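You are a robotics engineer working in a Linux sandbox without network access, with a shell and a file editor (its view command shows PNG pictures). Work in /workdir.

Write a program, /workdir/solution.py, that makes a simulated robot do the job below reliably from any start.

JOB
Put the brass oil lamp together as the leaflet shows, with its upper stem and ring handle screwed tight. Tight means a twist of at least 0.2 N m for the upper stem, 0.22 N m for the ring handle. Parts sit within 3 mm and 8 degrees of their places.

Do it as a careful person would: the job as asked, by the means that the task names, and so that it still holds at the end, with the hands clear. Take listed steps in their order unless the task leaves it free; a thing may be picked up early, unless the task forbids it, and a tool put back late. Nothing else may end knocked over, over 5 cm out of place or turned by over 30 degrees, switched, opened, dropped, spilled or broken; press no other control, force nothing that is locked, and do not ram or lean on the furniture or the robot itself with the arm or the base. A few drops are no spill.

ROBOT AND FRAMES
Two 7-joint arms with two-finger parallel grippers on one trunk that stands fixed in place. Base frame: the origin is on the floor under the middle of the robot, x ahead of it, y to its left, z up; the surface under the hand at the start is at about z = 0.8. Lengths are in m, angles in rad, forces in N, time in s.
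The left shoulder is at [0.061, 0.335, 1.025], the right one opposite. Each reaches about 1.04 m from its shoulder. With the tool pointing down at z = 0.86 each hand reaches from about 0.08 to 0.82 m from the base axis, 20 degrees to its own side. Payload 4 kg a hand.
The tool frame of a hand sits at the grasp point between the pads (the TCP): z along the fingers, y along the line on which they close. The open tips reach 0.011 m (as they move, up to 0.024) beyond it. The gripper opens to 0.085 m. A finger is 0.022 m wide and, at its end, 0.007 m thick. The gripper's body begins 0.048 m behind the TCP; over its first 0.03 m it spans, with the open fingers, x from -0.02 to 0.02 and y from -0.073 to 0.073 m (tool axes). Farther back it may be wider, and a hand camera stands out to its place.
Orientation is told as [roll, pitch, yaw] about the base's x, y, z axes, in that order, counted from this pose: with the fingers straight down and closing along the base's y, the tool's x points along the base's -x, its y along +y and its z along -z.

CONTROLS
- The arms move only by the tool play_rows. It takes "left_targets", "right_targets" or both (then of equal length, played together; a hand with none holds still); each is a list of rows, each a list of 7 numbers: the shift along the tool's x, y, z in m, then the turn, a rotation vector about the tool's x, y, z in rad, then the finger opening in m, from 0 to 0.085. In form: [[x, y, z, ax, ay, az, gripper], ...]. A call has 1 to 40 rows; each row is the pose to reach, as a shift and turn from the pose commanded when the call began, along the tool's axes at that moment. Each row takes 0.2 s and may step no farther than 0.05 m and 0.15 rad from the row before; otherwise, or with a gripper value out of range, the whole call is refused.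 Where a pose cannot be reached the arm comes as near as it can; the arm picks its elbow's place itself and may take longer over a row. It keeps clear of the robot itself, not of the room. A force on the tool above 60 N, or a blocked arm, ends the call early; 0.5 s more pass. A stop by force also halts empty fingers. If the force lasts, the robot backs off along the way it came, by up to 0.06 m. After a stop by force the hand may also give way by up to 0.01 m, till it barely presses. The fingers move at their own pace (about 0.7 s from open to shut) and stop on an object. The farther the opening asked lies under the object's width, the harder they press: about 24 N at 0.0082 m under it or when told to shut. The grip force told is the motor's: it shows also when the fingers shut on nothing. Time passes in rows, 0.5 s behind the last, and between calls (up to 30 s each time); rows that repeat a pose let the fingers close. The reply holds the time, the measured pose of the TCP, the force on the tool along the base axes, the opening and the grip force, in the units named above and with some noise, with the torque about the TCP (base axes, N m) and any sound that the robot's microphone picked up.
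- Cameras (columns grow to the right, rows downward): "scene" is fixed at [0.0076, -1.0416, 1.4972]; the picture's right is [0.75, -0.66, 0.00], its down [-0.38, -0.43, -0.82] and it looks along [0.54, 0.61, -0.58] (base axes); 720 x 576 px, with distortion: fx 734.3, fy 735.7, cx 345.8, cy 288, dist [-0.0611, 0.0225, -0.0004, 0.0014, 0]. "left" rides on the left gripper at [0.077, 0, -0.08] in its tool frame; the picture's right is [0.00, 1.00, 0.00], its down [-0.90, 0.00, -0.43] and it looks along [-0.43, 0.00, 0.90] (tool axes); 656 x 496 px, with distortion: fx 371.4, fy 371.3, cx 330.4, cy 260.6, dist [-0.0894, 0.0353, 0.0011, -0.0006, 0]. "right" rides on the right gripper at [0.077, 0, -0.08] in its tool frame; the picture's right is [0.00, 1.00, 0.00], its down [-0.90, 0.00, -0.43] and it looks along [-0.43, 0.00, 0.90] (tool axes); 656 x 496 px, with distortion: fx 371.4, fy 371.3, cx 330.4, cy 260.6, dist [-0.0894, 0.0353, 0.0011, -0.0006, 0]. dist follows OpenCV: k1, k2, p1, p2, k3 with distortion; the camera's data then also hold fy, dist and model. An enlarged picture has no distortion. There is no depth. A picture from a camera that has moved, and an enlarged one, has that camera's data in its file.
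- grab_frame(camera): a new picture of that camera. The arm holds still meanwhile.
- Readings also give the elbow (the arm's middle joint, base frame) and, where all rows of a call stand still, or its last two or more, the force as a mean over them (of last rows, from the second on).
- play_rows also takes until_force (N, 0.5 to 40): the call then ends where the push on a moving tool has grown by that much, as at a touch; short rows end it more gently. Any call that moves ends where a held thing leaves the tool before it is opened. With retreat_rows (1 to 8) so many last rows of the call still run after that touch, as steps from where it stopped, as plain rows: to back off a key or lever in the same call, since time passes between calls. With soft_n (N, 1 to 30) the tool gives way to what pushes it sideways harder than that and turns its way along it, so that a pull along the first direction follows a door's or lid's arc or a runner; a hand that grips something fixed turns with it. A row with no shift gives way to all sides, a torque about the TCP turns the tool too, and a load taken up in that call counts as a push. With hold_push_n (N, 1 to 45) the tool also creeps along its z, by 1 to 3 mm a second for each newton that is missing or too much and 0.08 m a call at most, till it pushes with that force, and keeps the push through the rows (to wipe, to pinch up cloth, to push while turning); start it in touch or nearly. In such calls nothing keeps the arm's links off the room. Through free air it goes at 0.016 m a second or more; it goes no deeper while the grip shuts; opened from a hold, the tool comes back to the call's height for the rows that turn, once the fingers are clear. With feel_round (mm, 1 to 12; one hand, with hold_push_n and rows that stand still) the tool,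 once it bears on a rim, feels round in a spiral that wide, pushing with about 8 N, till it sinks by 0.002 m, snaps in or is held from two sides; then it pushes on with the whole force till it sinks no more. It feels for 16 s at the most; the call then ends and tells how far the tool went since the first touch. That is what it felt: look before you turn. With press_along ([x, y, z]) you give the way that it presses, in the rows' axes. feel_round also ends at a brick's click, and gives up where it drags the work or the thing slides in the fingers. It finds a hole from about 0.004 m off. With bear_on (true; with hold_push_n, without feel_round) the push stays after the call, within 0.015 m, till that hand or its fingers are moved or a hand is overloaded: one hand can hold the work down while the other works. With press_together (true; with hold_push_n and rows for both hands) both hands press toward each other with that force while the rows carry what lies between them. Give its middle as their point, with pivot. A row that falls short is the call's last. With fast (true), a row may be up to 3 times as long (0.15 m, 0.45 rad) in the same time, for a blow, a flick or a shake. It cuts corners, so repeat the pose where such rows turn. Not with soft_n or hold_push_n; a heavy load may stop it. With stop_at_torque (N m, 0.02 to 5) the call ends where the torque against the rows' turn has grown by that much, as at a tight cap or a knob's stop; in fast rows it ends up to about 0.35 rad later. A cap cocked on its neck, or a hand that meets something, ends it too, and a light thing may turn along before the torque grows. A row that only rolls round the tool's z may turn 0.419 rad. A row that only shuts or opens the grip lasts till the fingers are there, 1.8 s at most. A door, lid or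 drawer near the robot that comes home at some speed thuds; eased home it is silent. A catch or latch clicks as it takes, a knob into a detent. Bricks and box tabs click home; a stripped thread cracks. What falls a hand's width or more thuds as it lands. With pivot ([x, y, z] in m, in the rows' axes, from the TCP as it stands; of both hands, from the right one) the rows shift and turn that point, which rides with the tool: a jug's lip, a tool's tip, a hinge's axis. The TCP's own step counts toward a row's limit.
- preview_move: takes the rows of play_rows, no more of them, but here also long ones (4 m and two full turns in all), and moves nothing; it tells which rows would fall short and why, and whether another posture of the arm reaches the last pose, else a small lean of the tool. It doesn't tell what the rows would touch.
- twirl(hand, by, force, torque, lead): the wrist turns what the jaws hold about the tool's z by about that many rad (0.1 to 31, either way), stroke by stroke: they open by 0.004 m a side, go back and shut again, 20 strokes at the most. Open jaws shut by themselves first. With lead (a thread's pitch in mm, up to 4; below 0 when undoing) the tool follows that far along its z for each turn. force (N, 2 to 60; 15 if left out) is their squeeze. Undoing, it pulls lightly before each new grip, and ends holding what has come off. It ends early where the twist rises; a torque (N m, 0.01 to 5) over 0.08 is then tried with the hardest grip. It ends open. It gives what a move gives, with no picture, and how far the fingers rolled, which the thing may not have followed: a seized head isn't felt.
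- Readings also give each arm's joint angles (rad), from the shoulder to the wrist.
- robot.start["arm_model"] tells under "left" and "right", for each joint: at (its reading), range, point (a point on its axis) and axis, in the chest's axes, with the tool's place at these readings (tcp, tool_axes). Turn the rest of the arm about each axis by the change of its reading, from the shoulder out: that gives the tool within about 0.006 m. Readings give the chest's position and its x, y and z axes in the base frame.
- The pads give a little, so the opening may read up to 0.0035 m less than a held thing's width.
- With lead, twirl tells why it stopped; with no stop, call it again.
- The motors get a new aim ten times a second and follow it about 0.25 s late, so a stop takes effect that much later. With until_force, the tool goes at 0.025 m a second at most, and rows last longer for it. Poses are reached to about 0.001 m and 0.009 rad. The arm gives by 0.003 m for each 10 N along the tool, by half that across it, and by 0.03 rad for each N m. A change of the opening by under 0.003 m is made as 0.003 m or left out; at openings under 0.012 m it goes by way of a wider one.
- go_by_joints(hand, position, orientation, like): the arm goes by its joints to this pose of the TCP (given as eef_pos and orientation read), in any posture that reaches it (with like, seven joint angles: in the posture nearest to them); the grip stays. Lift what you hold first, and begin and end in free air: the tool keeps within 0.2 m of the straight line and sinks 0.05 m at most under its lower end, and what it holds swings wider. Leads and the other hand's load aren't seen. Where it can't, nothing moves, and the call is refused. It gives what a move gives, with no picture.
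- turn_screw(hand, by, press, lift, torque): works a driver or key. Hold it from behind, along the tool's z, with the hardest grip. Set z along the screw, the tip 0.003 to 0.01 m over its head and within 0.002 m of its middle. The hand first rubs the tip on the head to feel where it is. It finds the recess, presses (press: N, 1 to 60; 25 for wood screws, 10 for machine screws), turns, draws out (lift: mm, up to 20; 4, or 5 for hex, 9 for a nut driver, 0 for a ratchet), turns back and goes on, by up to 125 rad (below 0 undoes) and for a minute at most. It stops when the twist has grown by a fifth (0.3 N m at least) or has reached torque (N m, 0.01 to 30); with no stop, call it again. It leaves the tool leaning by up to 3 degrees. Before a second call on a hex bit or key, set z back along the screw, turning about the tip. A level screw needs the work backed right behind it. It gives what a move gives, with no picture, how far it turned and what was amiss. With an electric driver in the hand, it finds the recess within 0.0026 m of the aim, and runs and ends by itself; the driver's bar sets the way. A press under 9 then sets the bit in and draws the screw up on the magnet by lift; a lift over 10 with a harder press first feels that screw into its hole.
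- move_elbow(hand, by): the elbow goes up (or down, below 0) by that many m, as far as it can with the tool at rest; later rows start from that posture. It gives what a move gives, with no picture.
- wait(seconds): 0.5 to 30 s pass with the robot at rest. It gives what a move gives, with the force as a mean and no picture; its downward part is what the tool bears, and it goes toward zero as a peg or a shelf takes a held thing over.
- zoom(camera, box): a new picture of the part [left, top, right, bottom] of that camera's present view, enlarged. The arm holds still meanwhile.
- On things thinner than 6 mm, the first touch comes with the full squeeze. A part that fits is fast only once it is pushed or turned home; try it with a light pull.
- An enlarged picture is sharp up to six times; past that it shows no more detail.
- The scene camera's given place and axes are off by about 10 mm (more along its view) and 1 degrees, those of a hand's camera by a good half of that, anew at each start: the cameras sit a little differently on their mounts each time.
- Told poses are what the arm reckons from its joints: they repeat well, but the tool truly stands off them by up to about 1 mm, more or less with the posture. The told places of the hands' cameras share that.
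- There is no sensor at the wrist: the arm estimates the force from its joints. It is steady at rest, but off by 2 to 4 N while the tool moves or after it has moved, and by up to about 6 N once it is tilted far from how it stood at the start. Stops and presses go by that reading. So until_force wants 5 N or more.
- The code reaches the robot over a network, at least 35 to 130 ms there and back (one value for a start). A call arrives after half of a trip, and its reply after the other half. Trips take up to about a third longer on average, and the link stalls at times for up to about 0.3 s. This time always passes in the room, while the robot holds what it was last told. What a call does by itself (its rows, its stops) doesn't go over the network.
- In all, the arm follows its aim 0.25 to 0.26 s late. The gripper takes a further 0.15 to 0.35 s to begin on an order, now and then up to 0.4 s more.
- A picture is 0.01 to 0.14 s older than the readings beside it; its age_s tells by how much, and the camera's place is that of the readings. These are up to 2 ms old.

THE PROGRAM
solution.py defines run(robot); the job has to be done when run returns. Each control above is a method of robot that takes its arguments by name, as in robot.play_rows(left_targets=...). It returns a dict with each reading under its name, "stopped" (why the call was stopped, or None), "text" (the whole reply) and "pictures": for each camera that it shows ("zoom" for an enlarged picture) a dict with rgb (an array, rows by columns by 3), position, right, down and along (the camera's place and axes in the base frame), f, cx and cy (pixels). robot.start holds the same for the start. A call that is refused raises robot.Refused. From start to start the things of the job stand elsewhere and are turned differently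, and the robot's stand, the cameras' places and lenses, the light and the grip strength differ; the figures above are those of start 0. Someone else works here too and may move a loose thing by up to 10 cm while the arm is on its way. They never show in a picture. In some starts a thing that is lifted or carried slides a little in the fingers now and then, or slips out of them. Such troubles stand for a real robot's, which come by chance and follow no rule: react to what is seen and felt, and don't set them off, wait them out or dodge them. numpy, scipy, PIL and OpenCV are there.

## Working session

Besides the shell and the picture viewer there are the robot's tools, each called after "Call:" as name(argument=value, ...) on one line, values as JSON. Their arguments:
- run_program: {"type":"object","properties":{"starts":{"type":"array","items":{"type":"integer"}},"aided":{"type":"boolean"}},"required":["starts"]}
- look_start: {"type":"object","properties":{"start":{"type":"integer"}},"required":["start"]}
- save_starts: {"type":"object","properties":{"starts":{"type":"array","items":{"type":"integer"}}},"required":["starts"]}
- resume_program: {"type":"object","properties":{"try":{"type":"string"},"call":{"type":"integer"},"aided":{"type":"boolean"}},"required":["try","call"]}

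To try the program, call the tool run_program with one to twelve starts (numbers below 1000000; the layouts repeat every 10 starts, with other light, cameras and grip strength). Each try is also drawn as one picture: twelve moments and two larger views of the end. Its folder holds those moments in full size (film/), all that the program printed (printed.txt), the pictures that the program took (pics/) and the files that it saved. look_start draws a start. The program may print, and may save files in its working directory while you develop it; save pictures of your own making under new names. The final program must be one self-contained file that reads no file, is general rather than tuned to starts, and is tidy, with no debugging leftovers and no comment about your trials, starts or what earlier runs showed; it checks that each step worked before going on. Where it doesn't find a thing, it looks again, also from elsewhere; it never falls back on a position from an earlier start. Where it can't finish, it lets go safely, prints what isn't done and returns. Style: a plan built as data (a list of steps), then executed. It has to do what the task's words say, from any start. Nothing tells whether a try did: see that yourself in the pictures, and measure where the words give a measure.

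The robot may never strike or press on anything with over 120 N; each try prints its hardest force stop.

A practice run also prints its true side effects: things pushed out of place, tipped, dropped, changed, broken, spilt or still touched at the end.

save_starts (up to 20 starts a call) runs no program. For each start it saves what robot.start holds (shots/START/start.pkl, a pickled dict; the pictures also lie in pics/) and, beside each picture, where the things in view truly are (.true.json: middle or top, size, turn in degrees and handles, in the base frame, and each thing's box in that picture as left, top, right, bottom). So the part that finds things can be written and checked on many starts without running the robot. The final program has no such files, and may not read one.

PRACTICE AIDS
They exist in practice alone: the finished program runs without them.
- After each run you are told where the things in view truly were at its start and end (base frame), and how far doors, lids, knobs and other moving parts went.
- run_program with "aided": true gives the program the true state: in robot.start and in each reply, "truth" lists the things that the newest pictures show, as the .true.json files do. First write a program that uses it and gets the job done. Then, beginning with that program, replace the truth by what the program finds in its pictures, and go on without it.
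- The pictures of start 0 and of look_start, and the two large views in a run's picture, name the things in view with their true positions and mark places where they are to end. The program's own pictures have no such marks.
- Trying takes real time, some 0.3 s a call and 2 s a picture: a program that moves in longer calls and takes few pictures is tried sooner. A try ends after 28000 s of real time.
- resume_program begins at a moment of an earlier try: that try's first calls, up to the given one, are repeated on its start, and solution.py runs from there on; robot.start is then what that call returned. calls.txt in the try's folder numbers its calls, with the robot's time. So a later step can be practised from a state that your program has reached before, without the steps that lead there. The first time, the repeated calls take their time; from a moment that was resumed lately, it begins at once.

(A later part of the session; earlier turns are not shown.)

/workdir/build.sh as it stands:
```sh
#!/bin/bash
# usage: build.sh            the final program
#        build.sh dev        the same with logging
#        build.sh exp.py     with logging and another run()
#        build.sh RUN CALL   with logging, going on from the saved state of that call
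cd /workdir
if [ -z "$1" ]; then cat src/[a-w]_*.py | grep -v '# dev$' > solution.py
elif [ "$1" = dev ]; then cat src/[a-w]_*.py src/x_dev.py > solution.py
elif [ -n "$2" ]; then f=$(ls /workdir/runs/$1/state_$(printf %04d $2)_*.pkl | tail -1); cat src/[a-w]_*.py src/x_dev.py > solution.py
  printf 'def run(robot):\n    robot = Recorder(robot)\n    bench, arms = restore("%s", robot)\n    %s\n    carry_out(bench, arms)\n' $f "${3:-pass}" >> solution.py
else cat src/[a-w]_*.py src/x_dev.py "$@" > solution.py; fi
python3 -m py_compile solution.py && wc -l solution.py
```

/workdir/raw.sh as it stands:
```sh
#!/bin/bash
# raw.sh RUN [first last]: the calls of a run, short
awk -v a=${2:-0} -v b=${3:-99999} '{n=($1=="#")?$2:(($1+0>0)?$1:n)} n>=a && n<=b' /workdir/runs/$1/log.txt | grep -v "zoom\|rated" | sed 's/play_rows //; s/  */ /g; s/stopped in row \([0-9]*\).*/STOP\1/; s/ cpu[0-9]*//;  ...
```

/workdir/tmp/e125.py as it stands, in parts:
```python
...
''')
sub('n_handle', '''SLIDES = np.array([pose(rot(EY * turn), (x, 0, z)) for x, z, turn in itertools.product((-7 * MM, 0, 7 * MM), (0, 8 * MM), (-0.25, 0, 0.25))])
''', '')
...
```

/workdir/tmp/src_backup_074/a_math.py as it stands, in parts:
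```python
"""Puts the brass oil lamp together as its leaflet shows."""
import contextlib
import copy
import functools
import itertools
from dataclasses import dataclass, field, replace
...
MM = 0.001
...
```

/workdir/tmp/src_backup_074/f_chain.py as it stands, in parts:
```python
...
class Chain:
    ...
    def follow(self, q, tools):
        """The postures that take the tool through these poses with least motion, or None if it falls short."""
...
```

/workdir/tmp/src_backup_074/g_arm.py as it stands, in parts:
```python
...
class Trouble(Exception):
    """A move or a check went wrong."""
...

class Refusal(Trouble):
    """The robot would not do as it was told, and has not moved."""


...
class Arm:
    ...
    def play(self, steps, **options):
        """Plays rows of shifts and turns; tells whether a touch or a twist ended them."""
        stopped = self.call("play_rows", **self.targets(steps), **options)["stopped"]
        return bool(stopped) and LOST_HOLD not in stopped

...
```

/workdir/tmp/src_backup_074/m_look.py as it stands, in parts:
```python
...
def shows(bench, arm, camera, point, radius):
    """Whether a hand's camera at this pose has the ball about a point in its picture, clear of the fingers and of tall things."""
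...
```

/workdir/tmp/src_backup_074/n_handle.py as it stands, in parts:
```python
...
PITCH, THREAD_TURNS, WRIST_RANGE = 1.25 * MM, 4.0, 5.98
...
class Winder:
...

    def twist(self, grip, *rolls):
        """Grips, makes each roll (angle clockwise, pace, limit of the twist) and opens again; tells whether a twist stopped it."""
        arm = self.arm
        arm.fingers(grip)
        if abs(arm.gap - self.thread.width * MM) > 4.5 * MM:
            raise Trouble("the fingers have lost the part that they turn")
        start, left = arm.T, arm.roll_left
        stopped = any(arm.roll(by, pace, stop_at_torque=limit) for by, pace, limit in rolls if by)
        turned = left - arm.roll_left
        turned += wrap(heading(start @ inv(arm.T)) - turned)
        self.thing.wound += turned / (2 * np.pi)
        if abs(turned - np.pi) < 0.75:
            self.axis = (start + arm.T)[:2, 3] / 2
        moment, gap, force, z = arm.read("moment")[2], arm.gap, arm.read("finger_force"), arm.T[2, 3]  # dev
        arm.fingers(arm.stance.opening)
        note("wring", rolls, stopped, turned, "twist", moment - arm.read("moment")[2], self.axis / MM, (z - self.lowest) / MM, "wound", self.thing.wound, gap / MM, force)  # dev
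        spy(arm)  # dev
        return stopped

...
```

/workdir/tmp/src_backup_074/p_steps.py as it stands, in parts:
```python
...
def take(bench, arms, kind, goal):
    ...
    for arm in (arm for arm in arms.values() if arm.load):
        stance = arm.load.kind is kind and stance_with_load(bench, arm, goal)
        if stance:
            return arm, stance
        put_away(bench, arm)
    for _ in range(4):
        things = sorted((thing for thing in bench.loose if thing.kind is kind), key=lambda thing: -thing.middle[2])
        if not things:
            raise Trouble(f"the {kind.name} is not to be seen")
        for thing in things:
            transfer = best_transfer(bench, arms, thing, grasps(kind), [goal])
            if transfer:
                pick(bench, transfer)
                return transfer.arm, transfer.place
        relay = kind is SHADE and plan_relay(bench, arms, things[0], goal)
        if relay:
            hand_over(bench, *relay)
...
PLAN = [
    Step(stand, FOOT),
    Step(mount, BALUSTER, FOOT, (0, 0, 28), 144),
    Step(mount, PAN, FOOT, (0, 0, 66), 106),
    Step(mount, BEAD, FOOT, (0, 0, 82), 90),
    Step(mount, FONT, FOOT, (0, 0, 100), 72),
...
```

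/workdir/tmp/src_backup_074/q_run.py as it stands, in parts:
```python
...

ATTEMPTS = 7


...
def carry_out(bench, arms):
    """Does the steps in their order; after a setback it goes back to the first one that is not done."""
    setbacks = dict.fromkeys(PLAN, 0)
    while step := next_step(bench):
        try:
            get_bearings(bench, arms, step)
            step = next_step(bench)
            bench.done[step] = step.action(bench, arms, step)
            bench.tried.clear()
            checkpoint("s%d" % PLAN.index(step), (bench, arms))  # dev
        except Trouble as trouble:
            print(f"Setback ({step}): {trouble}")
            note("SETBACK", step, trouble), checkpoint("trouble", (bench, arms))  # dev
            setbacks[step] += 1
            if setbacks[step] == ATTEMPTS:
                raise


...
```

```bash
cd /workdir && grep -n -A22 "^def find_mats" solution.py | cut -c1-180; grep -n -A22 "^def brass_plan" solution.py | cut -c1-180; grep -n '"""' solution.py | grep -i -E "start|trial|earlier|run[s ]|seen|often|tried" | cut -c1-200
```

```text
1215:def find_mats(views, table, cell=2 * MM):
1216-    """The blue mats as (shape, pose)."""
1217-    blue = shown = 0
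1218-    for view in views:
1219-        r, g, b = np.moveaxis(np.log(cv2.blur(view.rgb, (3, 3)) * view.gain + 12), 2, 0)
1220-        free = unhidden(view)
1221-        blue = blue + onto_field(view, ramp(b - r, 0.12, 0.28).astype(np.float32) * free, table + MAT_THICKNESS, cell)
1222-        shown = shown + onto_field(view, free.astype(np.float32), table + MAT_THICKNESS, cell)
1223-    mask = cv2.morphologyEx((blue > 0.65 * shown + 0.5).astype(np.uint8), cv2.MORPH_OPEN, np.ones((3, 3)))
1224-    labels = ndimage.label(cv2.dilate(mask, np.ones((13, 13))))[0] * mask
1225-    mats = []
1226-    for k in np.nonzero(np.bincount(labels.ravel())[1:] * cell ** 2 > 0.01)[0] + 1:
1227-        middle, size, angle = cv2.minAreaRect((field_points(cell)[labels == k] / MM).astype(np.float32))
1228-        shape = Shape(prism(oblong(size[0] / 2 - 0.5, size[1] / 2 - 0.5), 0, MAT_THICKNESS / MM))
1229-        mats.append((shape, shifted(spin(angle * DEG), (middle[0] * MM, middle[1] * MM, table))))
1230-    return mats
1231-
1232-
1233-def stereo_points(a, b):
1234-    """The points of the room that two views, side by side, both show."""
1235-    if (inv(a.T) @ b.T)[0, 3] < 0:
1236-        a, b = b, a
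1237-    x = unit(b.eye - a.eye)
1322:def brass_plan(bench, views):
1323-    """For each cell of the table's plan, how well the views agree that brass stands over it, and at what height."""
1324-    heights = bench.table + np.arange(6, 50, 2.5) * MM
1325-    total = np.zeros((len(heights), *field_points(PLAN_CELL).shape), np.uint16)
1326-    for view in views:
1327-        covered = np.zeros(view.size[::-1], np.uint8)
1328-        for thing in bench.things:
1329-            silhouette(view, *thing.body, covered)
1330-        for layer, z in zip(total, heights):
1331-            layer += onto_field(view, view.brass * (1 - covered[..., None]), z, PLAN_CELL)
1332-    brass = total[..., 0] / np.maximum(total[..., 1], np.float32(640))
1333-    brass *= heights[:, None, None] > bench.ground(np.dstack([field_points(PLAN_CELL), brass[0]])) + 4 * MM
1334-    return brass.max(0), np.tensordot(heights, brass ** 6, 1) / (brass ** 6 + 1e-9).sum(0)
1335-
1336-
1337-def footprint(points, shape):
1338-    """Marks the cells of a plan under points that are given from its corner."""
1339-    mask = np.zeros(shape, np.uint8)
1340-    mask[tuple(np.clip((points[:, :2] / PLAN_CELL).round().astype(int), 0, np.array(shape) - 1).T)] = 1
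1341-    return cv2.morphologyEx(mask, cv2.MORPH_CLOSE, np.ones((3, 3)))
1342-
1343-
1344-def find_sites(bench, views, wanted):
390:        """An image of this view as it falls on a level grid; rows run along x, columns along y."""
978:        """Postures strewn ever wider round the straight way from start to goal, clear of the trunk and over the table."""
986:        """Postures from start to goal between which the joints may go evenly, or None."""
1077:    """The middles of the cells of a level grid over the table; rows run along x."""
1160:    """Finds how each hand's camera sits from its pads and from marks on the table seen from many sides; gives the table's height."""
1290:    """Points over the things in the relief that are neither mats nor parts of the lamp, and over the unseen backs of high ones."""
2042:    """The guess, or one fitted from another of these starts that the pictures bear out clearly better."""
2494:    """How near a thing comes to each of these spots, seen from above."""
```

```bash
cd /workdir && W=230 ./raw.sh 074_start129 474 512
```

```text
474 t794 l n1 [ 0.71 -1.22 -0.06 0. 0. 0. 44. ] -> [561. 68.6 998.2] F [-0.2 -1.5 -0.7] M [0.51 0.14 0.02] gap 44.3/0 
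475 t795 l n1 [0. 0. 0. 0. 0. -8.12 44. ] -> [560.6 68.1 998.4] F [-0.2 -2.3 -0.8] M [0.55 0.02 0.04] gap 44.3/0 
476 t796 l n1 [-0.13 0.62 0.33 0. 0. 0. 44. ] -> [560.9 68.6 998.3] F [-0.3 -2.7 -0.9] M [0.53 0. 0.02] gap 44.3/0 
477 preview_move l n18 [ 0. 0. 0. 0. 0. 395.37 44. ] 
478 t797 l n1 [g0.] -> [561.3 68.9 998.3] F [ 0.3 -2.9 -1.1] M [ 0.42 0.02 -0.01] gap 26.0/37 
479 t804 l n18 [ 0. 0. 0. 0. 0. 395.37 0. ] {1.0} -> [560.8 68.9 996.8] F [-2.7 -5.4 0.4] M [ 0.58 -0.17 0.06] gap 25.6/37 
480 t805 l n1 [g44.] -> [560.6 69. 997.9] F [-2.4 -1. -1. ] M [ 0.32 -0.32 -0.04] gap 43.7/0 
# 480 wring ((6.90 0.40 1.00) (0.00 0.08 0.25)) False 6.90 twist 0.10 [561.19 68.93] 3.73 wound 1.10 25.60 36.7
481 t811 l n15 [ 0. 0. 0. 0. 0. -329.23 44. ] -> [561.2 68.6 998.2] F [-1. -1.1 -2. ] M [ 0.39 -0.09 0.01] gap 43.7/0 
482 t812 l n1 [ 0.23 -0.35 1.5 0. 0. 0. 44. ] -> [560.8 68.9 996.7] F [-1.8 -2.1 -2.1] M [ 0.42 -0.19 0.13] gap 43.7/0 
483 t813 l n3 [ 0. 0. 0. 0. 0. -59.23 44. ] -> [560.4 69.2 996.5] F [-0.1 -0.1 -1.3] M [ 0.27 -0.07 0.12] gap 43.7/0 
484 t814 l n1 [-0.51 -0.39 -0.19 0. 0. 0. 44. ] -> [561.1 68.6 997.1] F [-0.7 -0.8 -0.7] M [ 0.24 0.03 -0.03] gap 43.7/0 
485 t815 l n1 [0. 0. 0. 0. 0. -6.74 44. ] -> [561. 68.5 996.8] F [-2.2 -0.6 -0.6] M [ 0.21 -0.22 -0.01] gap 43.7/0 
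486 t816 l n1 [ 0.22 0.18 0.11 0. 0. 0. 44. ] -> [561.1 68.5 996.8] F [-2.2 -0.6 -0.8] M [ 0.21 -0.22 -0.01] gap 43.7/0 
487 preview_move l n18 [ 0. 0. 0. 0. 0. 395.37 44. ] 
488 t818 l n1 [g0.] -> [561.1 68.8 996.9] F [-1.9 0.4 -1.1] M [ 0.2 -0.22 -0.02] gap 26.0/37 
489 t825 l n18 [ 0. 0. 0. 0. 0. 395.37 0. ] {1.0} -> [560.8 68.5 995.3] F [-0.9 -1.3 -3.4] M [0.31 0.02 0.09] gap 25.6/37 
490 t827 l n1 [g44.] -> [560.4 69.1 996.5] F [-1.5 -2.1 -2.7] M [ 0.54 -0.11 -0.01] gap 44.1/0 
 TEXT heard: thud, thud
# 490 wring ((6.90 0.40 1.00) (0.00 0.08 0.25)) False 6.90 twist 0.10 [561.19 68.93] 2.23 wound 2.20 25.60 36.6
491 t833 l n15 [ 0. 0. 0. 0. 0. -327.97 44. ] -> [560.3 68.7 996.3] F [-1.2 -1.3 0.7] M [ 0.38 -0.2 -0.03] gap 44.1/0 
492 t834 l n1 [-0.13 0.48 0.98 0. 0. 0. 44. ] -> [560.8 69.4 995.2] F [-1.6 -0.6 -0.1] M [ 0.1 -0.09 0.05] gap 44.1/0 
493 t836 l n3 [ 0. 0. 0. 0. 0. -61.92 44. ] -> [561.1 69.2 995.3] F [-0.7 -1.3 -1.5] M [ 0.36 -0.03 0.01] gap 44.1/0 
494 t837 l n1 [ 0.19 -0.55 -0.02 0. 0. 0. 44. ] -> [560.5 68.3 995.5] F [-1.3 -1.2 -1.8] M [ 0.34 -0.19 0.06] gap 44.1/0 
495 t837 l n1 [0. 0. 0. 0. 0. -6.91 44. ] -> [560.5 68.1 995.7] F [-0.4 -0.3 0. ] M [0.22 0.05 0.05] gap 44.1/0 
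496 t838 l n1 [-0.24 0.63 0.38 0. 0. 0. 44. ] -> [561.1 69.3 994.7] F [-1. -0.6 -0.3] M [ 0.19 -0.26 0.05] gap 44.1/0 
497 preview_move l n18 [ 0. 0. 0. 0. 0. 395.37 44. ] 
498 t840 l n1 [g0.] -> [561. 69. 994.6] F [-1. -0.7 -0.6] M [ 0.18 -0.19 0.08] gap 26.9/37 
499 t847 l n18 [ 0. 0. 0. 0. 0. 395.37 0. ] {1.0} -> [560.9 68.7 993.4] F [-4.7 -3.8 -1. ] M [ 0.4 -0.44 0.21] gap 26.9/37 
500 t848 l n1 [g44.] -> [561.4 68.8 995.8] F [ 0.8 -1.5 -0.7] M [0.44 0.15 0. ] gap 44.1/0 
# 500 wring ((6.90 0.40 1.00) (0.00 0.08 0.25)) False 6.90 twist 0.21 [561.19 68.93] 0.33 wound 3.30 26.90 36.9
501 t854 l n15 [ 0. 0. 0. 0. 0. -326.88 44. ] -> [561.2 69.4 994.9] F [-1.3 0.5 -1.1] M [ 0.15 -0.22 -0.04] gap 44.1/0 
502 t854 l n1 [-0.55 -0.58 0.96 0. 0. 0. 44. ] -> [560.4 68.3 993.9] F [-1.3 0.2 -0.4] M [ 0.12 -0.08 0.11] gap 44.1/0 
503 t856 l n3 [ 0. 0. 0. 0. 0. -63.41 44. ] -> [560.1 67.9 994. ] F [-1.9 -0.1 -1.8] M [ 0.12 -0.28 -0.01] gap 44.1/0 
504 t857 l n1 [-0.54 0.91 0.05 0. 0. 0. 44. ] -> [560.8 69.1 994.1] F [-2.2 -0.1 -2.5] M [ 0.23 -0.3 0. ] gap 44.1/0 
505 preview_move l n18 [ 0. 0. 0. 0. 0. 395.37 44. ] 
506 t859 l n1 [g0.] -> [560.8 69. 994.2] F [-2.4 -0.2 -2.6] M [ 0.23 -0.32 0.03] gap 26.9/37 
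507 t862 l n8 [ 0. 0. 0. 0. 0. 181.62 0. ] {1.0} -> [560.4 69. 993.6] F [-6.9 -3. -0.9] M [ 0.74 -0.26 -0.07] gap 26.9/37 
508 t863 l n40 [ 0. 0. 0. 0. 0. 180.01 0. ] {0.25} -> [560.5 69. 993.4] F [-4.2 -3.6 -0.4] M [ 0.77 -0.09 -0.13] gap 26.9/37 STOP4
509 t865 l n1 [g44.] -> [560.7 69.1 993.6] F [-1.5 -1.9 -2.2] M [ 0.51 -0.05 -0.06] gap 44.1/0 
# 509 wring ((3.17 0.40 1.00) (3.14 0.08 0.25)) True 3.45 twist -0.07 [561.04 69.23] 0.33 wound 3.85 26.90 37.0
510 t866 l n1 [g0.] -> [560.6 69. 993.7] F [-1.9 -2. -1.7] M [ 0.54 -0.05 -0.02] gap 26.9/37 
511 t871 l n20 [ 0. 0. 0. 0. 0. 34.38 0. ] {0.25} -> [560.6 69. 993.6] F [-1.2 -0.3 -2. ] M [ 0.11 -0.1 -0.03] gap 26.9/37 
512 t872 l n1 [g44.] -> [560.7 69.1 993.5] F [-1.2 0. -1.9] M [ 0.11 -0.13 -0.09] gap 44.1/0 
# 512 wring ((0.60 0.03 0.25)) False 0.60 twist 0.06 [561.04 69.23] 0.53 wound 3.94 26.90 36.6
```

```bash
cd /workdir && cat > tmp/e126.py <<'E'
from tmp.ed import *
sub('n_handle', '''        self.thing.wound += turned / (2 * np.pi)
        if abs(turned - np.pi) < 0.75:
''', '''        self.thing.wound += turned / (2 * np.pi)
        if turned > 1.4 * np.pi:
            self.follow(turned)
        if abs(turned - np.pi) < 0.75:
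''')
sub('n_handle', '''    def twist(self, grip, *rolls):
''', '''    def follow(self, turned):
        """Lets the hand sink a little more than the part has, so that it does not pull on it as it opens."""
        self.arm.play([(0, 0, PITCH * turned / (2 * np.pi) + 0.5 * MM, 0, 0, 0)])

    def twist(self, grip, *rolls):
''')
sub('g_arm', '''class Refusal(Trouble):''', '''class Unseen(Trouble):
    """A search has not found the part that is needed."""


class Refusal(Trouble):''')
sub('p_steps', '''raise Trouble(f"the {kind.name} is not to be seen")''', '''raise Unseen(f"the {kind.name} is not to be seen")''')
sub('q_run', 'ATTEMPTS = 7\n', 'ATTEMPTS, SEARCHES = 7, 3\n')
sub('q_run', 'setbacks = dict.fromkeys(PLAN, 0)', 'setbacks = {step: [] for step in PLAN}')
sub('q_run', '''            setbacks[step] += 1
            if setbacks[step] == ATTEMPTS:
''', '''            setbacks[step].append(type(trouble))
            if len(setbacks[step]) == ATTEMPTS or setbacks[step].count(Unseen) == SEARCHES:
''')
sub('a_math', '"""Puts the brass oil lamp together as its leaflet shows."""', '''"""Puts the brass oil lamp together as its leaflet shows.

The hand cameras are set from pictures of the table, and the parts are found by fitting their shapes to close pictures.
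PLAN lists the steps. Each one is checked with the cameras; after a setback the parts are looked for again and it is repeated.
"""''')
E
python3 -m tmp.e126 && grep -n "not to be seen" src/*.py | cut -c1-150; cat tmp/fake.py | head -70; cat tmp/sim.py | head -60
```

```text
src/p_steps.py:77:            raise Unseen(f"the {kind.name} is not to be seen")
"""kinematic stand-in for the robot: moves are exact, pictures blank"""
from dev import *
class FakeRobot:
    class Refused(Exception): pass
    def __init__(self,arms):
        self.arms=arms;self.n=0;self.pics=0;self.trace=[]
        for a in arms.values(): a.robot=self
    def put(self,a,q,gap=None):
        T=a.chain.forward(q[None])[0][0];h=a.hand;self.n+=1;self.trace.append((h,q))
        r={h+'_joint angles':q,h+'_eef_pos':T[:3,3],h+'_orientation':Rotation.from_matrix(T[:3,:3]@TOOL_DOWN).as_euler('xyz'),'stopped':None,'text':''}
        if gap is not None: r[h+'_finger_gap']=gap
        return r
    def play_rows(self,**k):
        h='left' if 'left_targets' in k else 'right';a=self.arms[h];R=np.array(k[h+'_targets'])
        T=a.chain.forward(a.q[None])[0][0]@pose(rot(R[:,3:6]),R[:,:3]);p=a.chain.follow(a.q,T)
        if p is None: print('FAKE falls short');p=[a.q]
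        return self.put(a,p[-1],R[-1,6])
    def preview_move(self,**k): return {'text':'fall short','stopped':None}
    def go_by_joints(self,hand,position,orientation,like): return self.put(self.arms[hand],np.array(like))
    def zoom(self,camera,box):
        a=self.arms[camera];C=a.told@CAMERA;self.pics+=1
        return {'pictures':{'zoom':dict(f=1000,cx=328,cy=248,rgb=np.zeros((496,656,3),np.uint8),right=C[:3,0],down=C[:3,1],along=C[:3,2],position=C[:3,3])}}
"""planner-only run of the whole plan with perfect sight"""
from dev import *
import dev
from tmp.fake import FakeRobot
class Sim(FakeRobot):
    width=0.0
    def play_rows(self,**k):
        h='left' if 'left_targets' in k else 'right'
        r=super().play_rows(**k)
        r[h+'_finger_gap']=max(r[h+'_finger_gap'],self.width if r[h+'_finger_gap']<1e-6 else 0)
        r[h+'_finger_force']=30;r[h+'_moment']=np.zeros(3);r[h+'_force']=np.zeros(3)
        return r
def fake_fit(guesses,*a,**k):
    for g in guesses: g.shown=g.borne=np.array([0.1])
    return np.zeros((3,3))
def fake_home(self):
    self.arm.robot.width=self.thread.width*MM
    if self.thread.spun: self.wind_up_wrist();self.twist(0.0,(5.0,0.4,1.0))
    for _ in range(2): self.stroke(0.0,np.pi,0.08,0.3)
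    self.thing.wound=4.0
    return True

real_pick=dev.pick
def fake_pick(bench,transfer):
    transfer.arm.robot.width=transfer.width
    return real_pick(bench,transfer)
dev.fit=fake_fit;dev.pick=fake_pick;dev.zoom_on=lambda *a,**k:None;dev.fingers_in=lambda v:[];dev.sight=lambda *a:0.0
dev.check_seats=lambda *a:None;dev.checkpoint=lambda *a:None;dev.spy=lambda a:None;dev.Winder.wind_home=fake_home
dev.find_again=lambda *a:None;dev.Arm.zoom=lambda *a:None
LOG=[]
def lognote(*w):
    if w[0] in ('plan','SETBACK','screw','spot','aside','slots','steady','glide','come down'): LOG.append(' '.join(map(dev._fmt,w)))
dev.note=lognote
def load(L):
    b,arms=restore('tmp/benches/state_0000_%d.pkl'%L,None)
    if b.missing:
        for t in truth(L):
            if KIND[t['name']] in b.missing:
                b.add(truth_thing(t));b.clutter=b.clutter[cKDTree(apply(b.things[-1].T,b.things[-1].kind.shape.cloud(.004))).query(b.clutter)[0]>.025]
    return ready(b,arms)
def ready(b,arms):
    for k,v in Bench().__dict__.items(): b.__dict__.setdefault(k,v)
    for a in arms.values(): a.offset=np.zeros(3)
    sim=Sim(arms)
    b.clutter=b.clutter[b.clutter[:,0]>np.polyval(b.edge,b.clutter[:,1])]
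    for a in arms.values(): a.readings.update(sim.put(a,a.q))
    return b,arms
def go(b,arms):
    LOG.clear();t=time.process_time()
    try:
        with contextlib.redirect_stdout(None): dev.carry_out(b,arms)
        res='ok'
    except Trouble as e: res='FAIL %s: %s'%(dev.next_step(b),e)
    return res,time.process_time()-t
if __name__=='__main__':
    dev.checkpoint=lambda name,st: dev._P(open("tmp/benches/state_0000_%d%s.pkl"%(L,name),"wb")).dump(st)
    dev.Recorder=Sim;Sim.count=0
    for L in map(int,sys.argv[1]):
        b,arms=load(L);res,t=go(b,arms)
        plans=[l for l in LOG if l.startswith('plan')]
```

```bash
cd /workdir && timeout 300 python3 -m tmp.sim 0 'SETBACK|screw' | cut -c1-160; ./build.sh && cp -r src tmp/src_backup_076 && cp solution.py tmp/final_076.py
```

```text
0 ok cpu 76 calls 382 plans 17 setbacks 0
   screw left 0.68 [ 0.5677  0.9152 -0.7052  0.5496  0.5527  1.7769 -0.1357] brace None
   screw right 0.12 [ 0.2126  0.5724 -0.4961  1.153   0.262   1.4766  0.3823] brace None
   screw left 2.91 [ 0.6748  0.7653 -0.3575  0.6391  0.2497  1.7639 -0.8893] brace 0.77
   screw right 0.32 [ 0.2633  0.5679 -0.4772  0.8771  0.2535  1.7435 -0.6299] brace 0.64
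2860 solution.py
```

Call:
run_program(starts=[130,131,132,133,134,135,136,137,138,139])

```text
start 130: the program ran to its end; ended at 1816 s after 978 calls; force stops 0; side effects: none; picture: runs/076_start130/film.png
truly, at the start (base frame, m): lamp foot middle [0.65, -0.06, 0.886], turned -90.0 degrees; baluster middle [0.509, 0.169, 0.833], turned -5.0 degrees; drip pan middle [0.675, 0.24, 0.822], turned -90.0 degrees; brass bead middle [0.478, 0.046, 0.814], turned -65.0 degrees; oil font middle [0.66, 0.11, 0.834], turned -45.0 degrees; wick holder middle [0.52, 0.27, 0.822], turned -90.0 degrees; wick holder middle [0.52, 0.22, 0.822], turned -90.0 degrees; wick holder middle [0.57, 0.27, 0.822], turned -90.0 degrees; wick holder middle [0.57, 0.22, 0.822], turned -90.0 degrees; font lid middle [0.535, -0.095, 0.81], turned -62.0 degrees; shade bar middle [0.53, -0.261, 0.822], turned 30.0 degrees; fluted collar middle [0.646, -0.362, 0.82], turned 92.0 degrees; lamp shade middle [0.7, -0.22, 0.85], turned 0.0 degrees; lamp shade middle [0.7, -0.295, 0.85], turned 0.0 degrees; upper stem middle [0.708, -0.39, 0.826], turned 56.0 degrees; ring handle middle [0.565, -0.351, 0.822], turned -12.0 degrees
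truly, at the end (base frame, m): lamp foot middle [0.56, -0.09, 0.886], turned -80.0 degrees; baluster middle [0.56, -0.09, 0.847], turned -12.0 degrees; drip pan middle [0.56, -0.09, 0.874], turned 174.0 degrees; brass bead middle [0.56, -0.09, 0.891], turned 30.0 degrees; oil font middle [0.56, -0.09, 0.92], turned -34.0 degrees; wick holder middle [0.527, -0.139, 0.946], turned -107.0 degrees; wick holder middle [0.608, -0.123, 0.946], turned 165.0 degrees; wick holder middle [0.592, -0.042, 0.946], turned -18.0 degrees; wick holder middle [0.511, -0.058, 0.946], turned -99.0 degrees; font lid middle [0.56, -0.09, 0.95], turned -41.0 degrees; shade bar middle [0.56, -0.089, 1.008], turned -35.0 degrees; fluted collar middle [0.559, -0.09, 1.02], turned 170.0 degrees; lamp shade middle [0.608, -0.122, 1.039], turned -33.0 degrees; lamp shade middle [0.512, -0.056, 1.039], turned -32.0 degrees; upper stem middle [0.56, -0.09, 0.998], turned -106.0 degrees; ring handle middle [0.56, -0.09, 1.053], turned 173.0 degrees
The lamp is together.

start 131: the program ran to its end; ended at 1459 s after 815 calls; force stops 0; side effects: none; picture: runs/076_start131/film.png
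truly, at the start (base frame, m): lamp foot middle [0.7, -0.01, 0.886], turned -90.0 degrees; baluster middle [0.585, 0.2, 0.833], turned -90.0 degrees; drip pan middle [0.68, 0.355, 0.821], turned -96.0 degrees; brass bead middle [0.562, 0.123, 0.823], turned -165.0 degrees; oil font middle [0.71, 0.16, 0.834], turned -45.0 degrees; wick holder middle [0.57, 0.32, 0.822], turned -90.0 degrees; wick holder middle [0.57, 0.27, 0.822], turned -90.0 degrees; wick holder middle [0.556, 0.382, 0.808], turned 177.0 degrees; wick holder middle [0.62, 0.27, 0.822], turned -90.0 degrees; font lid middle [0.605, -0.135, 0.824], turned 150.0 degrees; shade bar middle [0.666, -0.207, 0.822], turned -93.0 degrees; fluted collar middle [0.659, -0.338, 0.82], turned -157.0 degrees; lamp shade middle [0.752, -0.181, 0.85], turned -3.0 degrees; lamp shade middle [0.748, -0.256, 0.85], turned -3.0 degrees; upper stem middle [0.567, -0.24, 0.826], turned 90.0 degrees; ring handle middle [0.711, -0.265, 0.822], turned -39.0 degrees
truly, at the end (base frame, m): lamp foot middle [0.588, -0.036, 0.886], turned -79.0 degrees; baluster middle [0.588, -0.036, 0.847], turned -90.0 degrees; drip pan middle [0.588, -0.035, 0.874], turned -146.0 degrees; brass bead middle [0.587, -0.035, 0.891], turned 120.0 degrees; oil font middle [0.588, -0.036, 0.92], turned -106.0 degrees; wick holder middle [0.531, -0.019, 0.946], turned -122.0 degrees; wick holder middle [0.643, -0.052, 0.946], turned -143.0 degrees; wick holder middle [0.604, 0.02, 0.946], turned 74.0 degrees; wick holder middle [0.571, -0.092, 0.946], turned -137.0 degrees; font lid middle [0.587, -0.036, 0.95], turned 126.0 degrees; shade bar middle [0.588, -0.035, 1.008], turned 164.0 degrees; fluted collar middle [0.588, -0.035,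 1.02], turned -80.0 degrees; lamp shade middle [0.533, -0.019, 1.039], turned -16.0 degrees; lamp shade middle [0.644, -0.051, 1.039], turned -15.0 degrees; upper stem middle [0.588, -0.036, 0.998], turned -104.0 degrees; ring handle middle [0.588, -0.036, 1.053], turned 54.0 degrees
Setback (mount the ring handle): the fingers missed the ring handle
The lamp is together.

start 132: the program ran to its end; ended at 1645 s after 885 calls; force stops 0; side effects: none; picture: runs/076_start132/film.png
truly, at the start (base frame, m): lamp foot middle [0.712, -0.027, 0.886], turned -88.0 degrees; baluster middle [0.546, 0.218, 0.833], turned -37.0 degrees; drip pan middle [0.724, 0.28, 0.822], turned -91.0 degrees; brass bead middle [0.541, 0.101, 0.823], turned -112.0 degrees; oil font middle [0.708, 0.15, 0.834], turned -46.0 degrees; wick holder middle [0.547, 0.374, 0.808], turned -177.0 degrees; wick holder middle [0.569, 0.261, 0.822], turned -91.0 degrees; wick holder middle [0.619, 0.311, 0.822], turned -91.0 degrees; wick holder middle [0.619, 0.261, 0.822], turned -91.0 degrees; font lid middle [0.643, -0.223, 0.824], turned 75.0 degrees; shade bar middle [0.605, -0.043, 0.808], turned 65.0 degrees; fluted collar middle [0.705, -0.304, 0.82], turned -6.0 degrees; lamp shade middle [0.75, -0.17, 0.85], turned 0.0 degrees; lamp shade middle [0.75, -0.245, 0.85], turned 0.0 degrees; upper stem middle [0.836, -0.203, 0.812], turned -169.0 degrees; ring handle middle [0.692, -0.16, 0.822], turned -4.0 degrees
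truly, at the end (base frame, m): lamp foot middle [0.594, -0.039, 0.886], turned -78.0 degrees; baluster middle [0.594, -0.039, 0.847], turned -37.0 degrees; drip pan middle [0.594, -0.039, 0.874], turned -111.0 degrees; brass bead middle [0.593, -0.039, 0.891], turned -103.0 degrees; oil font middle [0.594, -0.039, 0.92], turned -91.0 degrees; wick holder middle [0.595, 0.019, 0.946], turned -62.0 degrees; wick holder middle [0.592, -0.097, 0.946], turned -108.0 degrees; wick holder middle [0.536, -0.038, 0.946], turned -62.0 degrees; wick holder middle [0.652, -0.04, 0.946], turned -86.0 degrees; font lid middle [0.594, -0.039, 0.95], turned 79.0 degrees; shade bar middle [0.594, -0.039, 1.008], turned 90.0 degrees; fluted collar middle [0.594, -0.039, 1.02], turned -31.0 degrees; lamp shade middle [0.594, 0.018, 1.039], turned 91.0 degrees; lamp shade middle [0.595, -0.097, 1.039], turned -91.0 degrees; upper stem middle [0.594, -0.039, 0.998], turned -27.0 degrees; ring handle middle [0.594, -0.039, 1.053], turned 126.0 degrees
Setback (mount the drip pan): the drip pan is not where it was
Setback (mount the lamp shade): the lamp shade is not where it was
The lamp is together.

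start 133: the program ran to its end; ended at 1456 s after 823 calls; force stops 0; side effects: none; picture: runs/076_start133/film.png
truly, at the start (base frame, m): lamp foot middle [0.674, -0.021, 0.886], turned -91.0 degrees; baluster middle [0.516, 0.234, 0.833], turned -18.0 degrees; drip pan middle [0.669, 0.339, 0.822], turned 178.0 degrees; brass bead middle [0.535, 0.135, 0.823], turned -90.0 degrees; oil font middle [0.666, 0.174, 0.834], turned 91.0 degrees; wick holder middle [0.52, 0.32, 0.822], turned -90.0 degrees; wick holder middle [0.539, 0.081, 0.818], turned -64.0 degrees; wick holder middle [0.55, 0.359, 0.818], turned 25.0 degrees; wick holder middle [0.482, 0.176, 0.818], turned 76.0 degrees; font lid middle [0.525, -0.146, 0.824], turned -67.0 degrees; shade bar middle [0.615, -0.2, 0.822], turned -90.0 degrees; fluted collar middle [0.621, -0.394, 0.806], turned 36.0 degrees; lamp shade middle [0.7, -0.17, 0.85], turned 0.0 degrees; lamp shade middle [0.7, -0.245, 0.85], turned 0.0 degrees; upper stem middle [0.736, -0.348, 0.828], turned -33.0 degrees; ring handle middle [0.559, -0.344, 0.821], turned 13.0 degrees
truly, at the end (base frame, m): lamp foot middle [0.526, -0.04, 0.886], turned -67.0 degrees; baluster middle [0.526, -0.04, 0.847], turned -38.0 degrees; drip pan middle [0.526, -0.04, 0.874], turned 81.0 degrees; brass bead middle [0.526, -0.04, 0.891], turned -69.0 degrees; oil font middle [0.525, -0.04, 0.92], turned 59.0 degrees; wick holder middle [0.476, -0.01, 0.946], turned -122.0 degrees; wick holder middle [0.556, 0.009, 0.946], turned -56.0 degrees; wick holder middle [0.495, -0.09, 0.946], turned 33.0 degrees; wick holder middle [0.575, -0.071, 0.946], turned -168.0 degrees; font lid middle [0.526, -0.04,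 0.95], turned -88.0 degrees; shade bar middle [0.526, -0.04, 1.008], turned 148.0 degrees; fluted collar middle [0.526, -0.04, 1.02], turned -95.0 degrees; lamp shade middle [0.477, -0.009, 1.039], turned -32.0 degrees; lamp shade middle [0.576, -0.071, 1.039], turned -30.0 degrees; upper stem middle [0.526, -0.04, 0.998], turned -137.0 degrees; ring handle middle [0.526, -0.04, 1.053], turned -172.0 degrees
Setback (mount the fluted collar): the fingers missed the fluted collar
Setback (screw the ring handle): the shade bar is not where it was
The lamp is together.

start 134: the program ran to its end; ended at 1206 s after 709 calls; force stops 0; side effects: none; picture: runs/076_start134/film.png
truly, at the start (base frame, m): lamp foot middle [0.699, -0.064, 0.886], turned -92.0 degrees; baluster middle [0.544, 0.227, 0.833], turned -55.0 degrees; drip pan middle [0.725, 0.24, 0.822], turned -90.0 degrees; brass bead middle [0.554, 0.136, 0.823], turned -3.0 degrees; oil font middle [0.71, 0.11, 0.834], turned -45.0 degrees; wick holder middle [0.57, 0.27, 0.822], turned -90.0 degrees; wick holder middle [0.564, 0.31, 0.818], turned -158.0 degrees; wick holder middle [0.62, 0.27, 0.822], turned -90.0 degrees; wick holder middle [0.62, 0.22, 0.822], turned -90.0 degrees; font lid middle [0.585, -0.205, 0.824], turned -90.0 degrees; shade bar middle [0.659, -0.288, 0.822], turned -178.0 degrees; fluted collar middle [0.578, -0.378, 0.82], turned -52.0 degrees; lamp shade middle [0.75, -0.22, 0.85], turned 0.0 degrees; lamp shade middle [0.75, -0.295, 0.85], turned 0.0 degrees; upper stem middle [0.785, -0.186, 0.826], turned -169.0 degrees; ring handle middle [0.639, -0.388, 0.822], turned -136.0 degrees
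truly, at the end (base frame, m): lamp foot middle [0.609, -0.09, 0.886], turned -82.0 degrees; baluster middle [0.609, -0.089, 0.847], turned 155.0 degrees; drip pan middle [0.609, -0.09, 0.874], turned 160.0 degrees; brass bead middle [0.609, -0.09, 0.891], turned 23.0 degrees; oil font middle [0.608, -0.09, 0.92], turned -32.0 degrees; wick holder middle [0.578, -0.139, 0.946], turned -108.0 degrees; wick holder middle [0.639, -0.041, 0.946], turned -136.0 degrees; wick holder middle [0.559, -0.059, 0.946], turned -92.0 degrees; wick holder middle [0.657, -0.12, 0.946], turned -79.0 degrees; font lid middle [0.608, -0.09, 0.95], turned -97.0 degrees; shade bar middle [0.609, -0.09, 1.008], turned 148.0 degrees; fluted collar middle [0.609, -0.09, 1.02], turned 69.0 degrees; lamp shade middle [0.56, -0.059, 1.039], turned -32.0 degrees; lamp shade middle [0.658, -0.121, 1.039], turned -32.0 degrees; upper stem middle [0.609, -0.09, 0.998], turned -142.0 degrees; ring handle middle [0.609, -0.09, 1.053], turned 166.0 degrees
The lamp is together.

start 135: the program ran to its end; ended at 1246 s after 725 calls; force stops 0; side effects: none; picture: runs/076_start135/film.png
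truly, at the start (base frame, m): lamp foot middle [0.645, 0.08, 0.886], turned -89.0 degrees; baluster middle [0.497, 0.307, 0.833], turned -112.0 degrees; drip pan middle [0.675, 0.39, 0.822], turned -90.0 degrees; brass bead middle [0.493, 0.247, 0.823], turned 118.0 degrees; oil font middle [0.66, 0.26, 0.834], turned -45.0 degrees; wick holder middle [0.52, 0.42, 0.822], turned -90.0 degrees; wick holder middle [0.52, 0.37, 0.822], turned -90.0 degrees; wick holder middle [0.503, 0.46, 0.818], turned -167.0 degrees; wick holder middle [0.57, 0.37, 0.822], turned -90.0 degrees; font lid middle [0.652, -0.049, 0.824], turned -100.0 degrees; shade bar middle [0.6, -0.169, 0.822], turned 81.0 degrees; fluted collar middle [0.562, -0.04, 0.82], turned -2.0 degrees; lamp shade middle [0.7, -0.07, 0.85], turned 0.0 degrees; lamp shade middle [0.7, -0.145, 0.85], turned 0.0 degrees; upper stem middle [0.501, -0.211, 0.826], turned -66.0 degrees; ring handle middle [0.545, -0.21, 0.842], turned -90.0 degrees
truly, at the end (base frame, m): lamp foot middle [0.559, 0.094, 0.886], turned -109.0 degrees; baluster middle [0.559, 0.094, 0.847], turned -109.0 degrees; drip pan middle [0.559, 0.094, 0.874], turned -127.0 degrees; brass bead middle [0.558, 0.094, 0.891], turned 140.0 degrees; oil font middle [0.559, 0.094, 0.92], turned -109.0 degrees; wick holder middle [0.614, 0.075, 0.946], turned -98.0 degrees; wick holder middle [0.54, 0.039, 0.946], turned -130.0 degrees; wick holder middle [0.578, 0.148, 0.946], turned -110.0 degrees; wick holder middle [0.504, 0.113, 0.946], turned -111.0 degrees; font lid middle [0.559, 0.094, 0.95], turned -96.0 degrees; shade bar middle [0.559, 0.094, 1.008], turned 160.0 degrees; fluted collar middle [0.559, 0.093, 1.02], turned -36.0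 degrees; lamp shade middle [0.504, 0.114, 1.039], turned -20.0 degrees; lamp shade middle [0.613, 0.074, 1.039], turned -19.0 degrees; upper stem middle [0.559, 0.094, 0.998], turned -151.0 degrees; ring handle middle [0.559, 0.094, 1.053], turned -115.0 degrees
The lamp is together.

start 136: the program ran to its end; ended at 1340 s after 776 calls; force stops 0; side effects: none; picture: runs/076_start136/film.png
truly, at the start (base frame, m): lamp foot middle [0.7, 0.04, 0.886], turned -90.0 degrees; baluster middle [0.585, 0.25, 0.833], turned -90.0 degrees; drip pan middle [0.725, 0.34, 0.822], turned -90.0 degrees; brass bead middle [0.558, 0.171, 0.823], turned -17.0 degrees; oil font middle [0.71, 0.21, 0.834], turned -45.0 degrees; wick holder middle [0.565, 0.43, 0.808], turned -1.0 degrees; wick holder middle [0.531, 0.265, 0.818], turned 39.0 degrees; wick holder middle [0.532, 0.325, 0.818], turned -82.0 degrees; wick holder middle [0.62, 0.32, 0.822], turned -90.0 degrees; font lid middle [0.585, -0.04, 0.818], turned 131.0 degrees; shade bar middle [0.703, -0.145, 0.822], turned 102.0 degrees; fluted collar middle [0.615, -0.123, 0.82], turned -20.0 degrees; lamp shade middle [0.75, -0.12, 0.85], turned 0.0 degrees; lamp shade middle [0.75, -0.195, 0.85], turned 0.0 degrees; upper stem middle [0.774, -0.291, 0.826], turned 78.0 degrees; ring handle middle [0.694, -0.276, 0.822], turned -94.0 degrees
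truly, at the end (base frame, m): lamp foot middle [0.607, 0.07, 0.886], turned -97.0 degrees; baluster middle [0.607, 0.07, 0.847], turned -96.0 degrees; drip pan middle [0.608, 0.07, 0.874], turned -112.0 degrees; brass bead middle [0.607, 0.07, 0.891], turned -40.0 degrees; oil font middle [0.607, 0.07, 0.92], turned -76.0 degrees; wick holder middle [0.593, 0.126, 0.946], turned -136.0 degrees; wick holder middle [0.621, 0.014, 0.946], turned -7.0 degrees; wick holder middle [0.663, 0.084, 0.946], turned -116.0 degrees; wick holder middle [0.551, 0.056, 0.946], turned -78.0 degrees; font lid middle [0.608, 0.069, 0.95], turned 65.0 degrees; shade bar middle [0.607, 0.07, 1.008], turned 104.0 degrees; fluted collar middle [0.607, 0.07, 1.02], turned -78.0 degrees; lamp shade middle [0.593, 0.126, 1.039], turned -76.0 degrees; lamp shade middle [0.621, 0.013, 1.039], turned -76.0 degrees; upper stem middle [0.607, 0.07, 0.998], turned -155.0 degrees; ring handle middle [0.607, 0.07, 1.053], turned 174.0 degrees
Setback (mount the brass bead): the brass bead is not where it was
The lamp is together.

start 137: the program ran to its end; ended at 1468 s after 778 calls; force stops 0; side effects: none; picture: runs/076_start137/film.png
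truly, at the start (base frame, m): lamp foot middle [0.65, -0.017, 0.886], turned -88.0 degrees; baluster middle [0.566, 0.268, 0.833], turned -139.0 degrees; drip pan middle [0.728, 0.341, 0.822], turned -26.0 degrees; brass bead middle [0.542, 0.172, 0.823], turned -68.0 degrees; oil font middle [0.71, 0.16, 0.834], turned -45.0 degrees; wick holder middle [0.57, 0.32, 0.822], turned -90.0 degrees; wick holder middle [0.532, 0.354, 0.818], turned 102.0 degrees; wick holder middle [0.62, 0.32, 0.822], turned -90.0 degrees; wick holder middle [0.58, 0.082, 0.818], turned -76.0 degrees; font lid middle [0.688, -0.202, 0.824], turned -107.0 degrees; shade bar middle [0.678, -0.295, 0.822], turned -172.0 degrees; fluted collar middle [0.724, -0.123, 0.82], turned 168.0 degrees; lamp shade middle [0.756, -0.169, 0.85], turned 0.0 degrees; lamp shade middle [0.757, -0.244, 0.85], turned 0.0 degrees; upper stem middle [0.786, -0.379, 0.812], turned -79.0 degrees; ring handle middle [0.603, -0.367, 0.817], turned 57.0 degrees
truly, at the end (base frame, m): lamp foot middle [0.597, 0.017, 0.886], turned -60.0 degrees; baluster middle [0.596, 0.017, 0.847], turned -140.0 degrees; drip pan middle [0.596, 0.017, 0.874], turned -84.0 degrees; brass bead middle [0.597, 0.016, 0.891], turned -42.0 degrees; oil font middle [0.597, 0.017, 0.92], turned -108.0 degrees; wick holder middle [0.652, -0.001, 0.946], turned -71.0 degrees; wick holder middle [0.614, 0.072, 0.946], turned 105.0 degrees; wick holder middle [0.579, -0.039, 0.946], turned -110.0 degrees; wick holder middle [0.541, 0.034, 0.946], turned -78.0 degrees; font lid middle [0.597, 0.017, 0.95], turned -102.0 degrees; shade bar middle [0.596, 0.017, 1.008], turned 162.0 degrees; fluted collar middle [0.597, 0.017, 1.02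], turned -156.0 degrees; lamp shade middle [0.652, -0.001, 1.039], turned -18.0 degrees; lamp shade middle [0.543, 0.035, 1.039], turned -18.0 degrees; upper stem middle [0.597, 0.017, 0.998], turned -110.0 degrees; ring handle middle [0.597, 0.017, 1.053], turned -173.0 degrees
The lamp is together.

start 138: the program ran to its end; ended at 1244 s after 701 calls; force stops 0; side effects: none; picture: runs/076_start138/film.png
truly, at the start (base frame, m): lamp foot middle [0.69, 0.073, 0.886], turned -91.0 degrees; baluster middle [0.584, 0.309, 0.833], turned 70.0 degrees; drip pan middle [0.717, 0.381, 0.822], turned -94.0 degrees; brass bead middle [0.532, 0.236, 0.823], turned -162.0 degrees; oil font middle [0.698, 0.228, 0.834], turned -3.0 degrees; wick holder middle [0.565, 0.421, 0.822], turned -94.0 degrees; wick holder middle [0.561, 0.371, 0.822], turned -94.0 degrees; wick holder middle [0.615, 0.418, 0.822], turned -94.0 degrees; wick holder middle [0.611, 0.368, 0.822], turned -94.0 degrees; font lid middle [0.609, -0.136, 0.824], turned 97.0 degrees; shade bar middle [0.58, -0.029, 0.822], turned 84.0 degrees; fluted collar middle [0.604, -0.269, 0.811], turned 127.0 degrees; lamp shade middle [0.75, -0.07, 0.85], turned 0.0 degrees; lamp shade middle [0.75, -0.145, 0.85], turned 0.0 degrees; upper stem middle [0.784, -0.226, 0.828], turned -33.0 degrees; ring handle middle [0.665, -0.228, 0.822], turned -77.0 degrees
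truly, at the end (base frame, m): lamp foot middle [0.61, 0.114, 0.886], turned -95.0 degrees; baluster middle [0.609, 0.114, 0.847], turned 82.0 degrees; drip pan middle [0.61, 0.113, 0.874], turned 171.0 degrees; brass bead middle [0.609, 0.114, 0.891], turned -133.0 degrees; oil font middle [0.61, 0.114, 0.92], turned -17.0 degrees; wick holder middle [0.593, 0.058, 0.946], turned -77.0 degrees; wick holder middle [0.665, 0.097, 0.946], turned -79.0 degrees; wick holder middle [0.626, 0.169, 0.946], turned -166.0 degrees; wick holder middle [0.555, 0.131, 0.946], turned -107.0 degrees; font lid middle [0.61, 0.114, 0.95], turned 87.0 degrees; shade bar middle [0.609, 0.114, 1.008], turned 163.0 degrees; fluted collar middle [0.609, 0.114, 1.02], turned -126.0 degrees; lamp shade middle [0.553, 0.131, 1.039], turned -17.0 degrees; lamp shade middle [0.664, 0.097, 1.039], turned -16.0 degrees; upper stem middle [0.61, 0.114, 0.998], turned -122.0 degrees; ring handle middle [0.61, 0.114, 1.053], turned 159.0 degrees
The lamp is together.

start 139: the program ran to its end; ended at 1438 s after 784 calls; force stops 0; side effects: none; picture: runs/076_start139/film.png
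truly, at the start (base frame, m): lamp foot middle [0.686, 0.033, 0.886], turned -84.0 degrees; baluster middle [0.509, 0.254, 0.833], turned 113.0 degrees; drip pan middle [0.675, 0.34, 0.822], turned -90.0 degrees; brass bead middle [0.524, 0.19, 0.823], turned 115.0 degrees; oil font middle [0.66, 0.21, 0.834], turned -45.0 degrees; wick holder middle [0.482, 0.348, 0.818], turned -110.0 degrees; wick holder middle [0.52, 0.32, 0.822], turned -90.0 degrees; wick holder middle [0.57, 0.37, 0.822], turned -90.0 degrees; wick holder middle [0.57, 0.32, 0.822], turned -90.0 degrees; font lid middle [0.53, -0.075, 0.824], turned 36.0 degrees; shade bar middle [0.655, -0.146, 0.822], turned -94.0 degrees; fluted collar middle [0.588, -0.322, 0.81], turned 85.0 degrees; lamp shade middle [0.7, -0.12, 0.85], turned 0.0 degrees; lamp shade middle [0.7, -0.195, 0.85], turned 0.0 degrees; upper stem middle [0.776, -0.191, 0.812], turned -7.0 degrees; ring handle middle [0.646, -0.248, 0.822], turned 175.0 degrees
truly, at the end (base frame, m): lamp foot middle [0.561, 0.071, 0.886], turned -104.0 degrees; baluster middle [0.562, 0.072, 0.847], turned 110.0 degrees; drip pan middle [0.562, 0.071, 0.874], turned -127.0 degrees; brass bead middle [0.561, 0.071, 0.891], turned 171.0 degrees; oil font middle [0.561, 0.071, 0.92], turned -17.0 degrees; wick holder middle [0.578, 0.127, 0.946], turned -160.0 degrees; wick holder middle [0.545, 0.016, 0.946], turned -137.0 degrees; wick holder middle [0.506, 0.088, 0.946], turned -101.0 degrees; wick holder middle [0.617, 0.054, 0.946], turned -111.0 degrees; font lid middle [0.562, 0.071, 0.95], turned 36.0 degrees; shade bar middle [0.561, 0.071, 1.008], turned -18.0 degrees; fluted collar middle [0.561, 0.071, 1.02], turned -81.0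 degrees; lamp shade middle [0.506, 0.089, 1.039], turned -19.0 degrees; lamp shade middle [0.616, 0.053, 1.039], turned -17.0 degrees; upper stem middle [0.561, 0.071, 0.998], turned 45.0 degrees; ring handle middle [0.561, 0.071, 1.053], turned 162.0 degrees
The lamp is together.
```

```bash
cd /workdir && cmp solution.py tmp/final_076.py && echo same; ls runs/076_start130; tail -3 runs/076_start130/calls.txt; grep -c . runs/076_start130/calls.txt; sed -n 500,520p runs/076_start134/calls.txt | cut -c1-200; ls runs/076_start130/film | tail -5; python3 - <<'E'
from PIL import Image
im=Image.open('/workdir/runs/076_start130/film.png');print(im.size)
E
```

```text
same
calls.txt
film
film.png
pics
printed.txt
solution.py
973 1816.1 s play_rows
974 1816.1 s zoom
975 1816.2 s zoom
975
500 806.6 s play_rows
501 806.6 s zoom
502 806.7 s zoom
503 808.1 s play_rows
504 808.2 s zoom
505 808.3 s zoom
506 810.0 s play_rows
507 811.3 s play_rows
508 814.3 s play_rows
509 816.7 s play_rows
510 817.9 s play_rows
511 819.2 s play_rows
512 819.3 s zoom
513 819.4 s zoom
514 824.4 s play_rows
515 825.5 s play_rows
516 829.1 s go_by_joints
517 830.1 s play_rows
518 830.9 s play_rows
519 831.0 s zoom
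520 831.8 s play_rows
07_835s.png
08_1039s.png
09_1281s.png
10_1498s.png
11_1816s.png
(1280, 1000)
```

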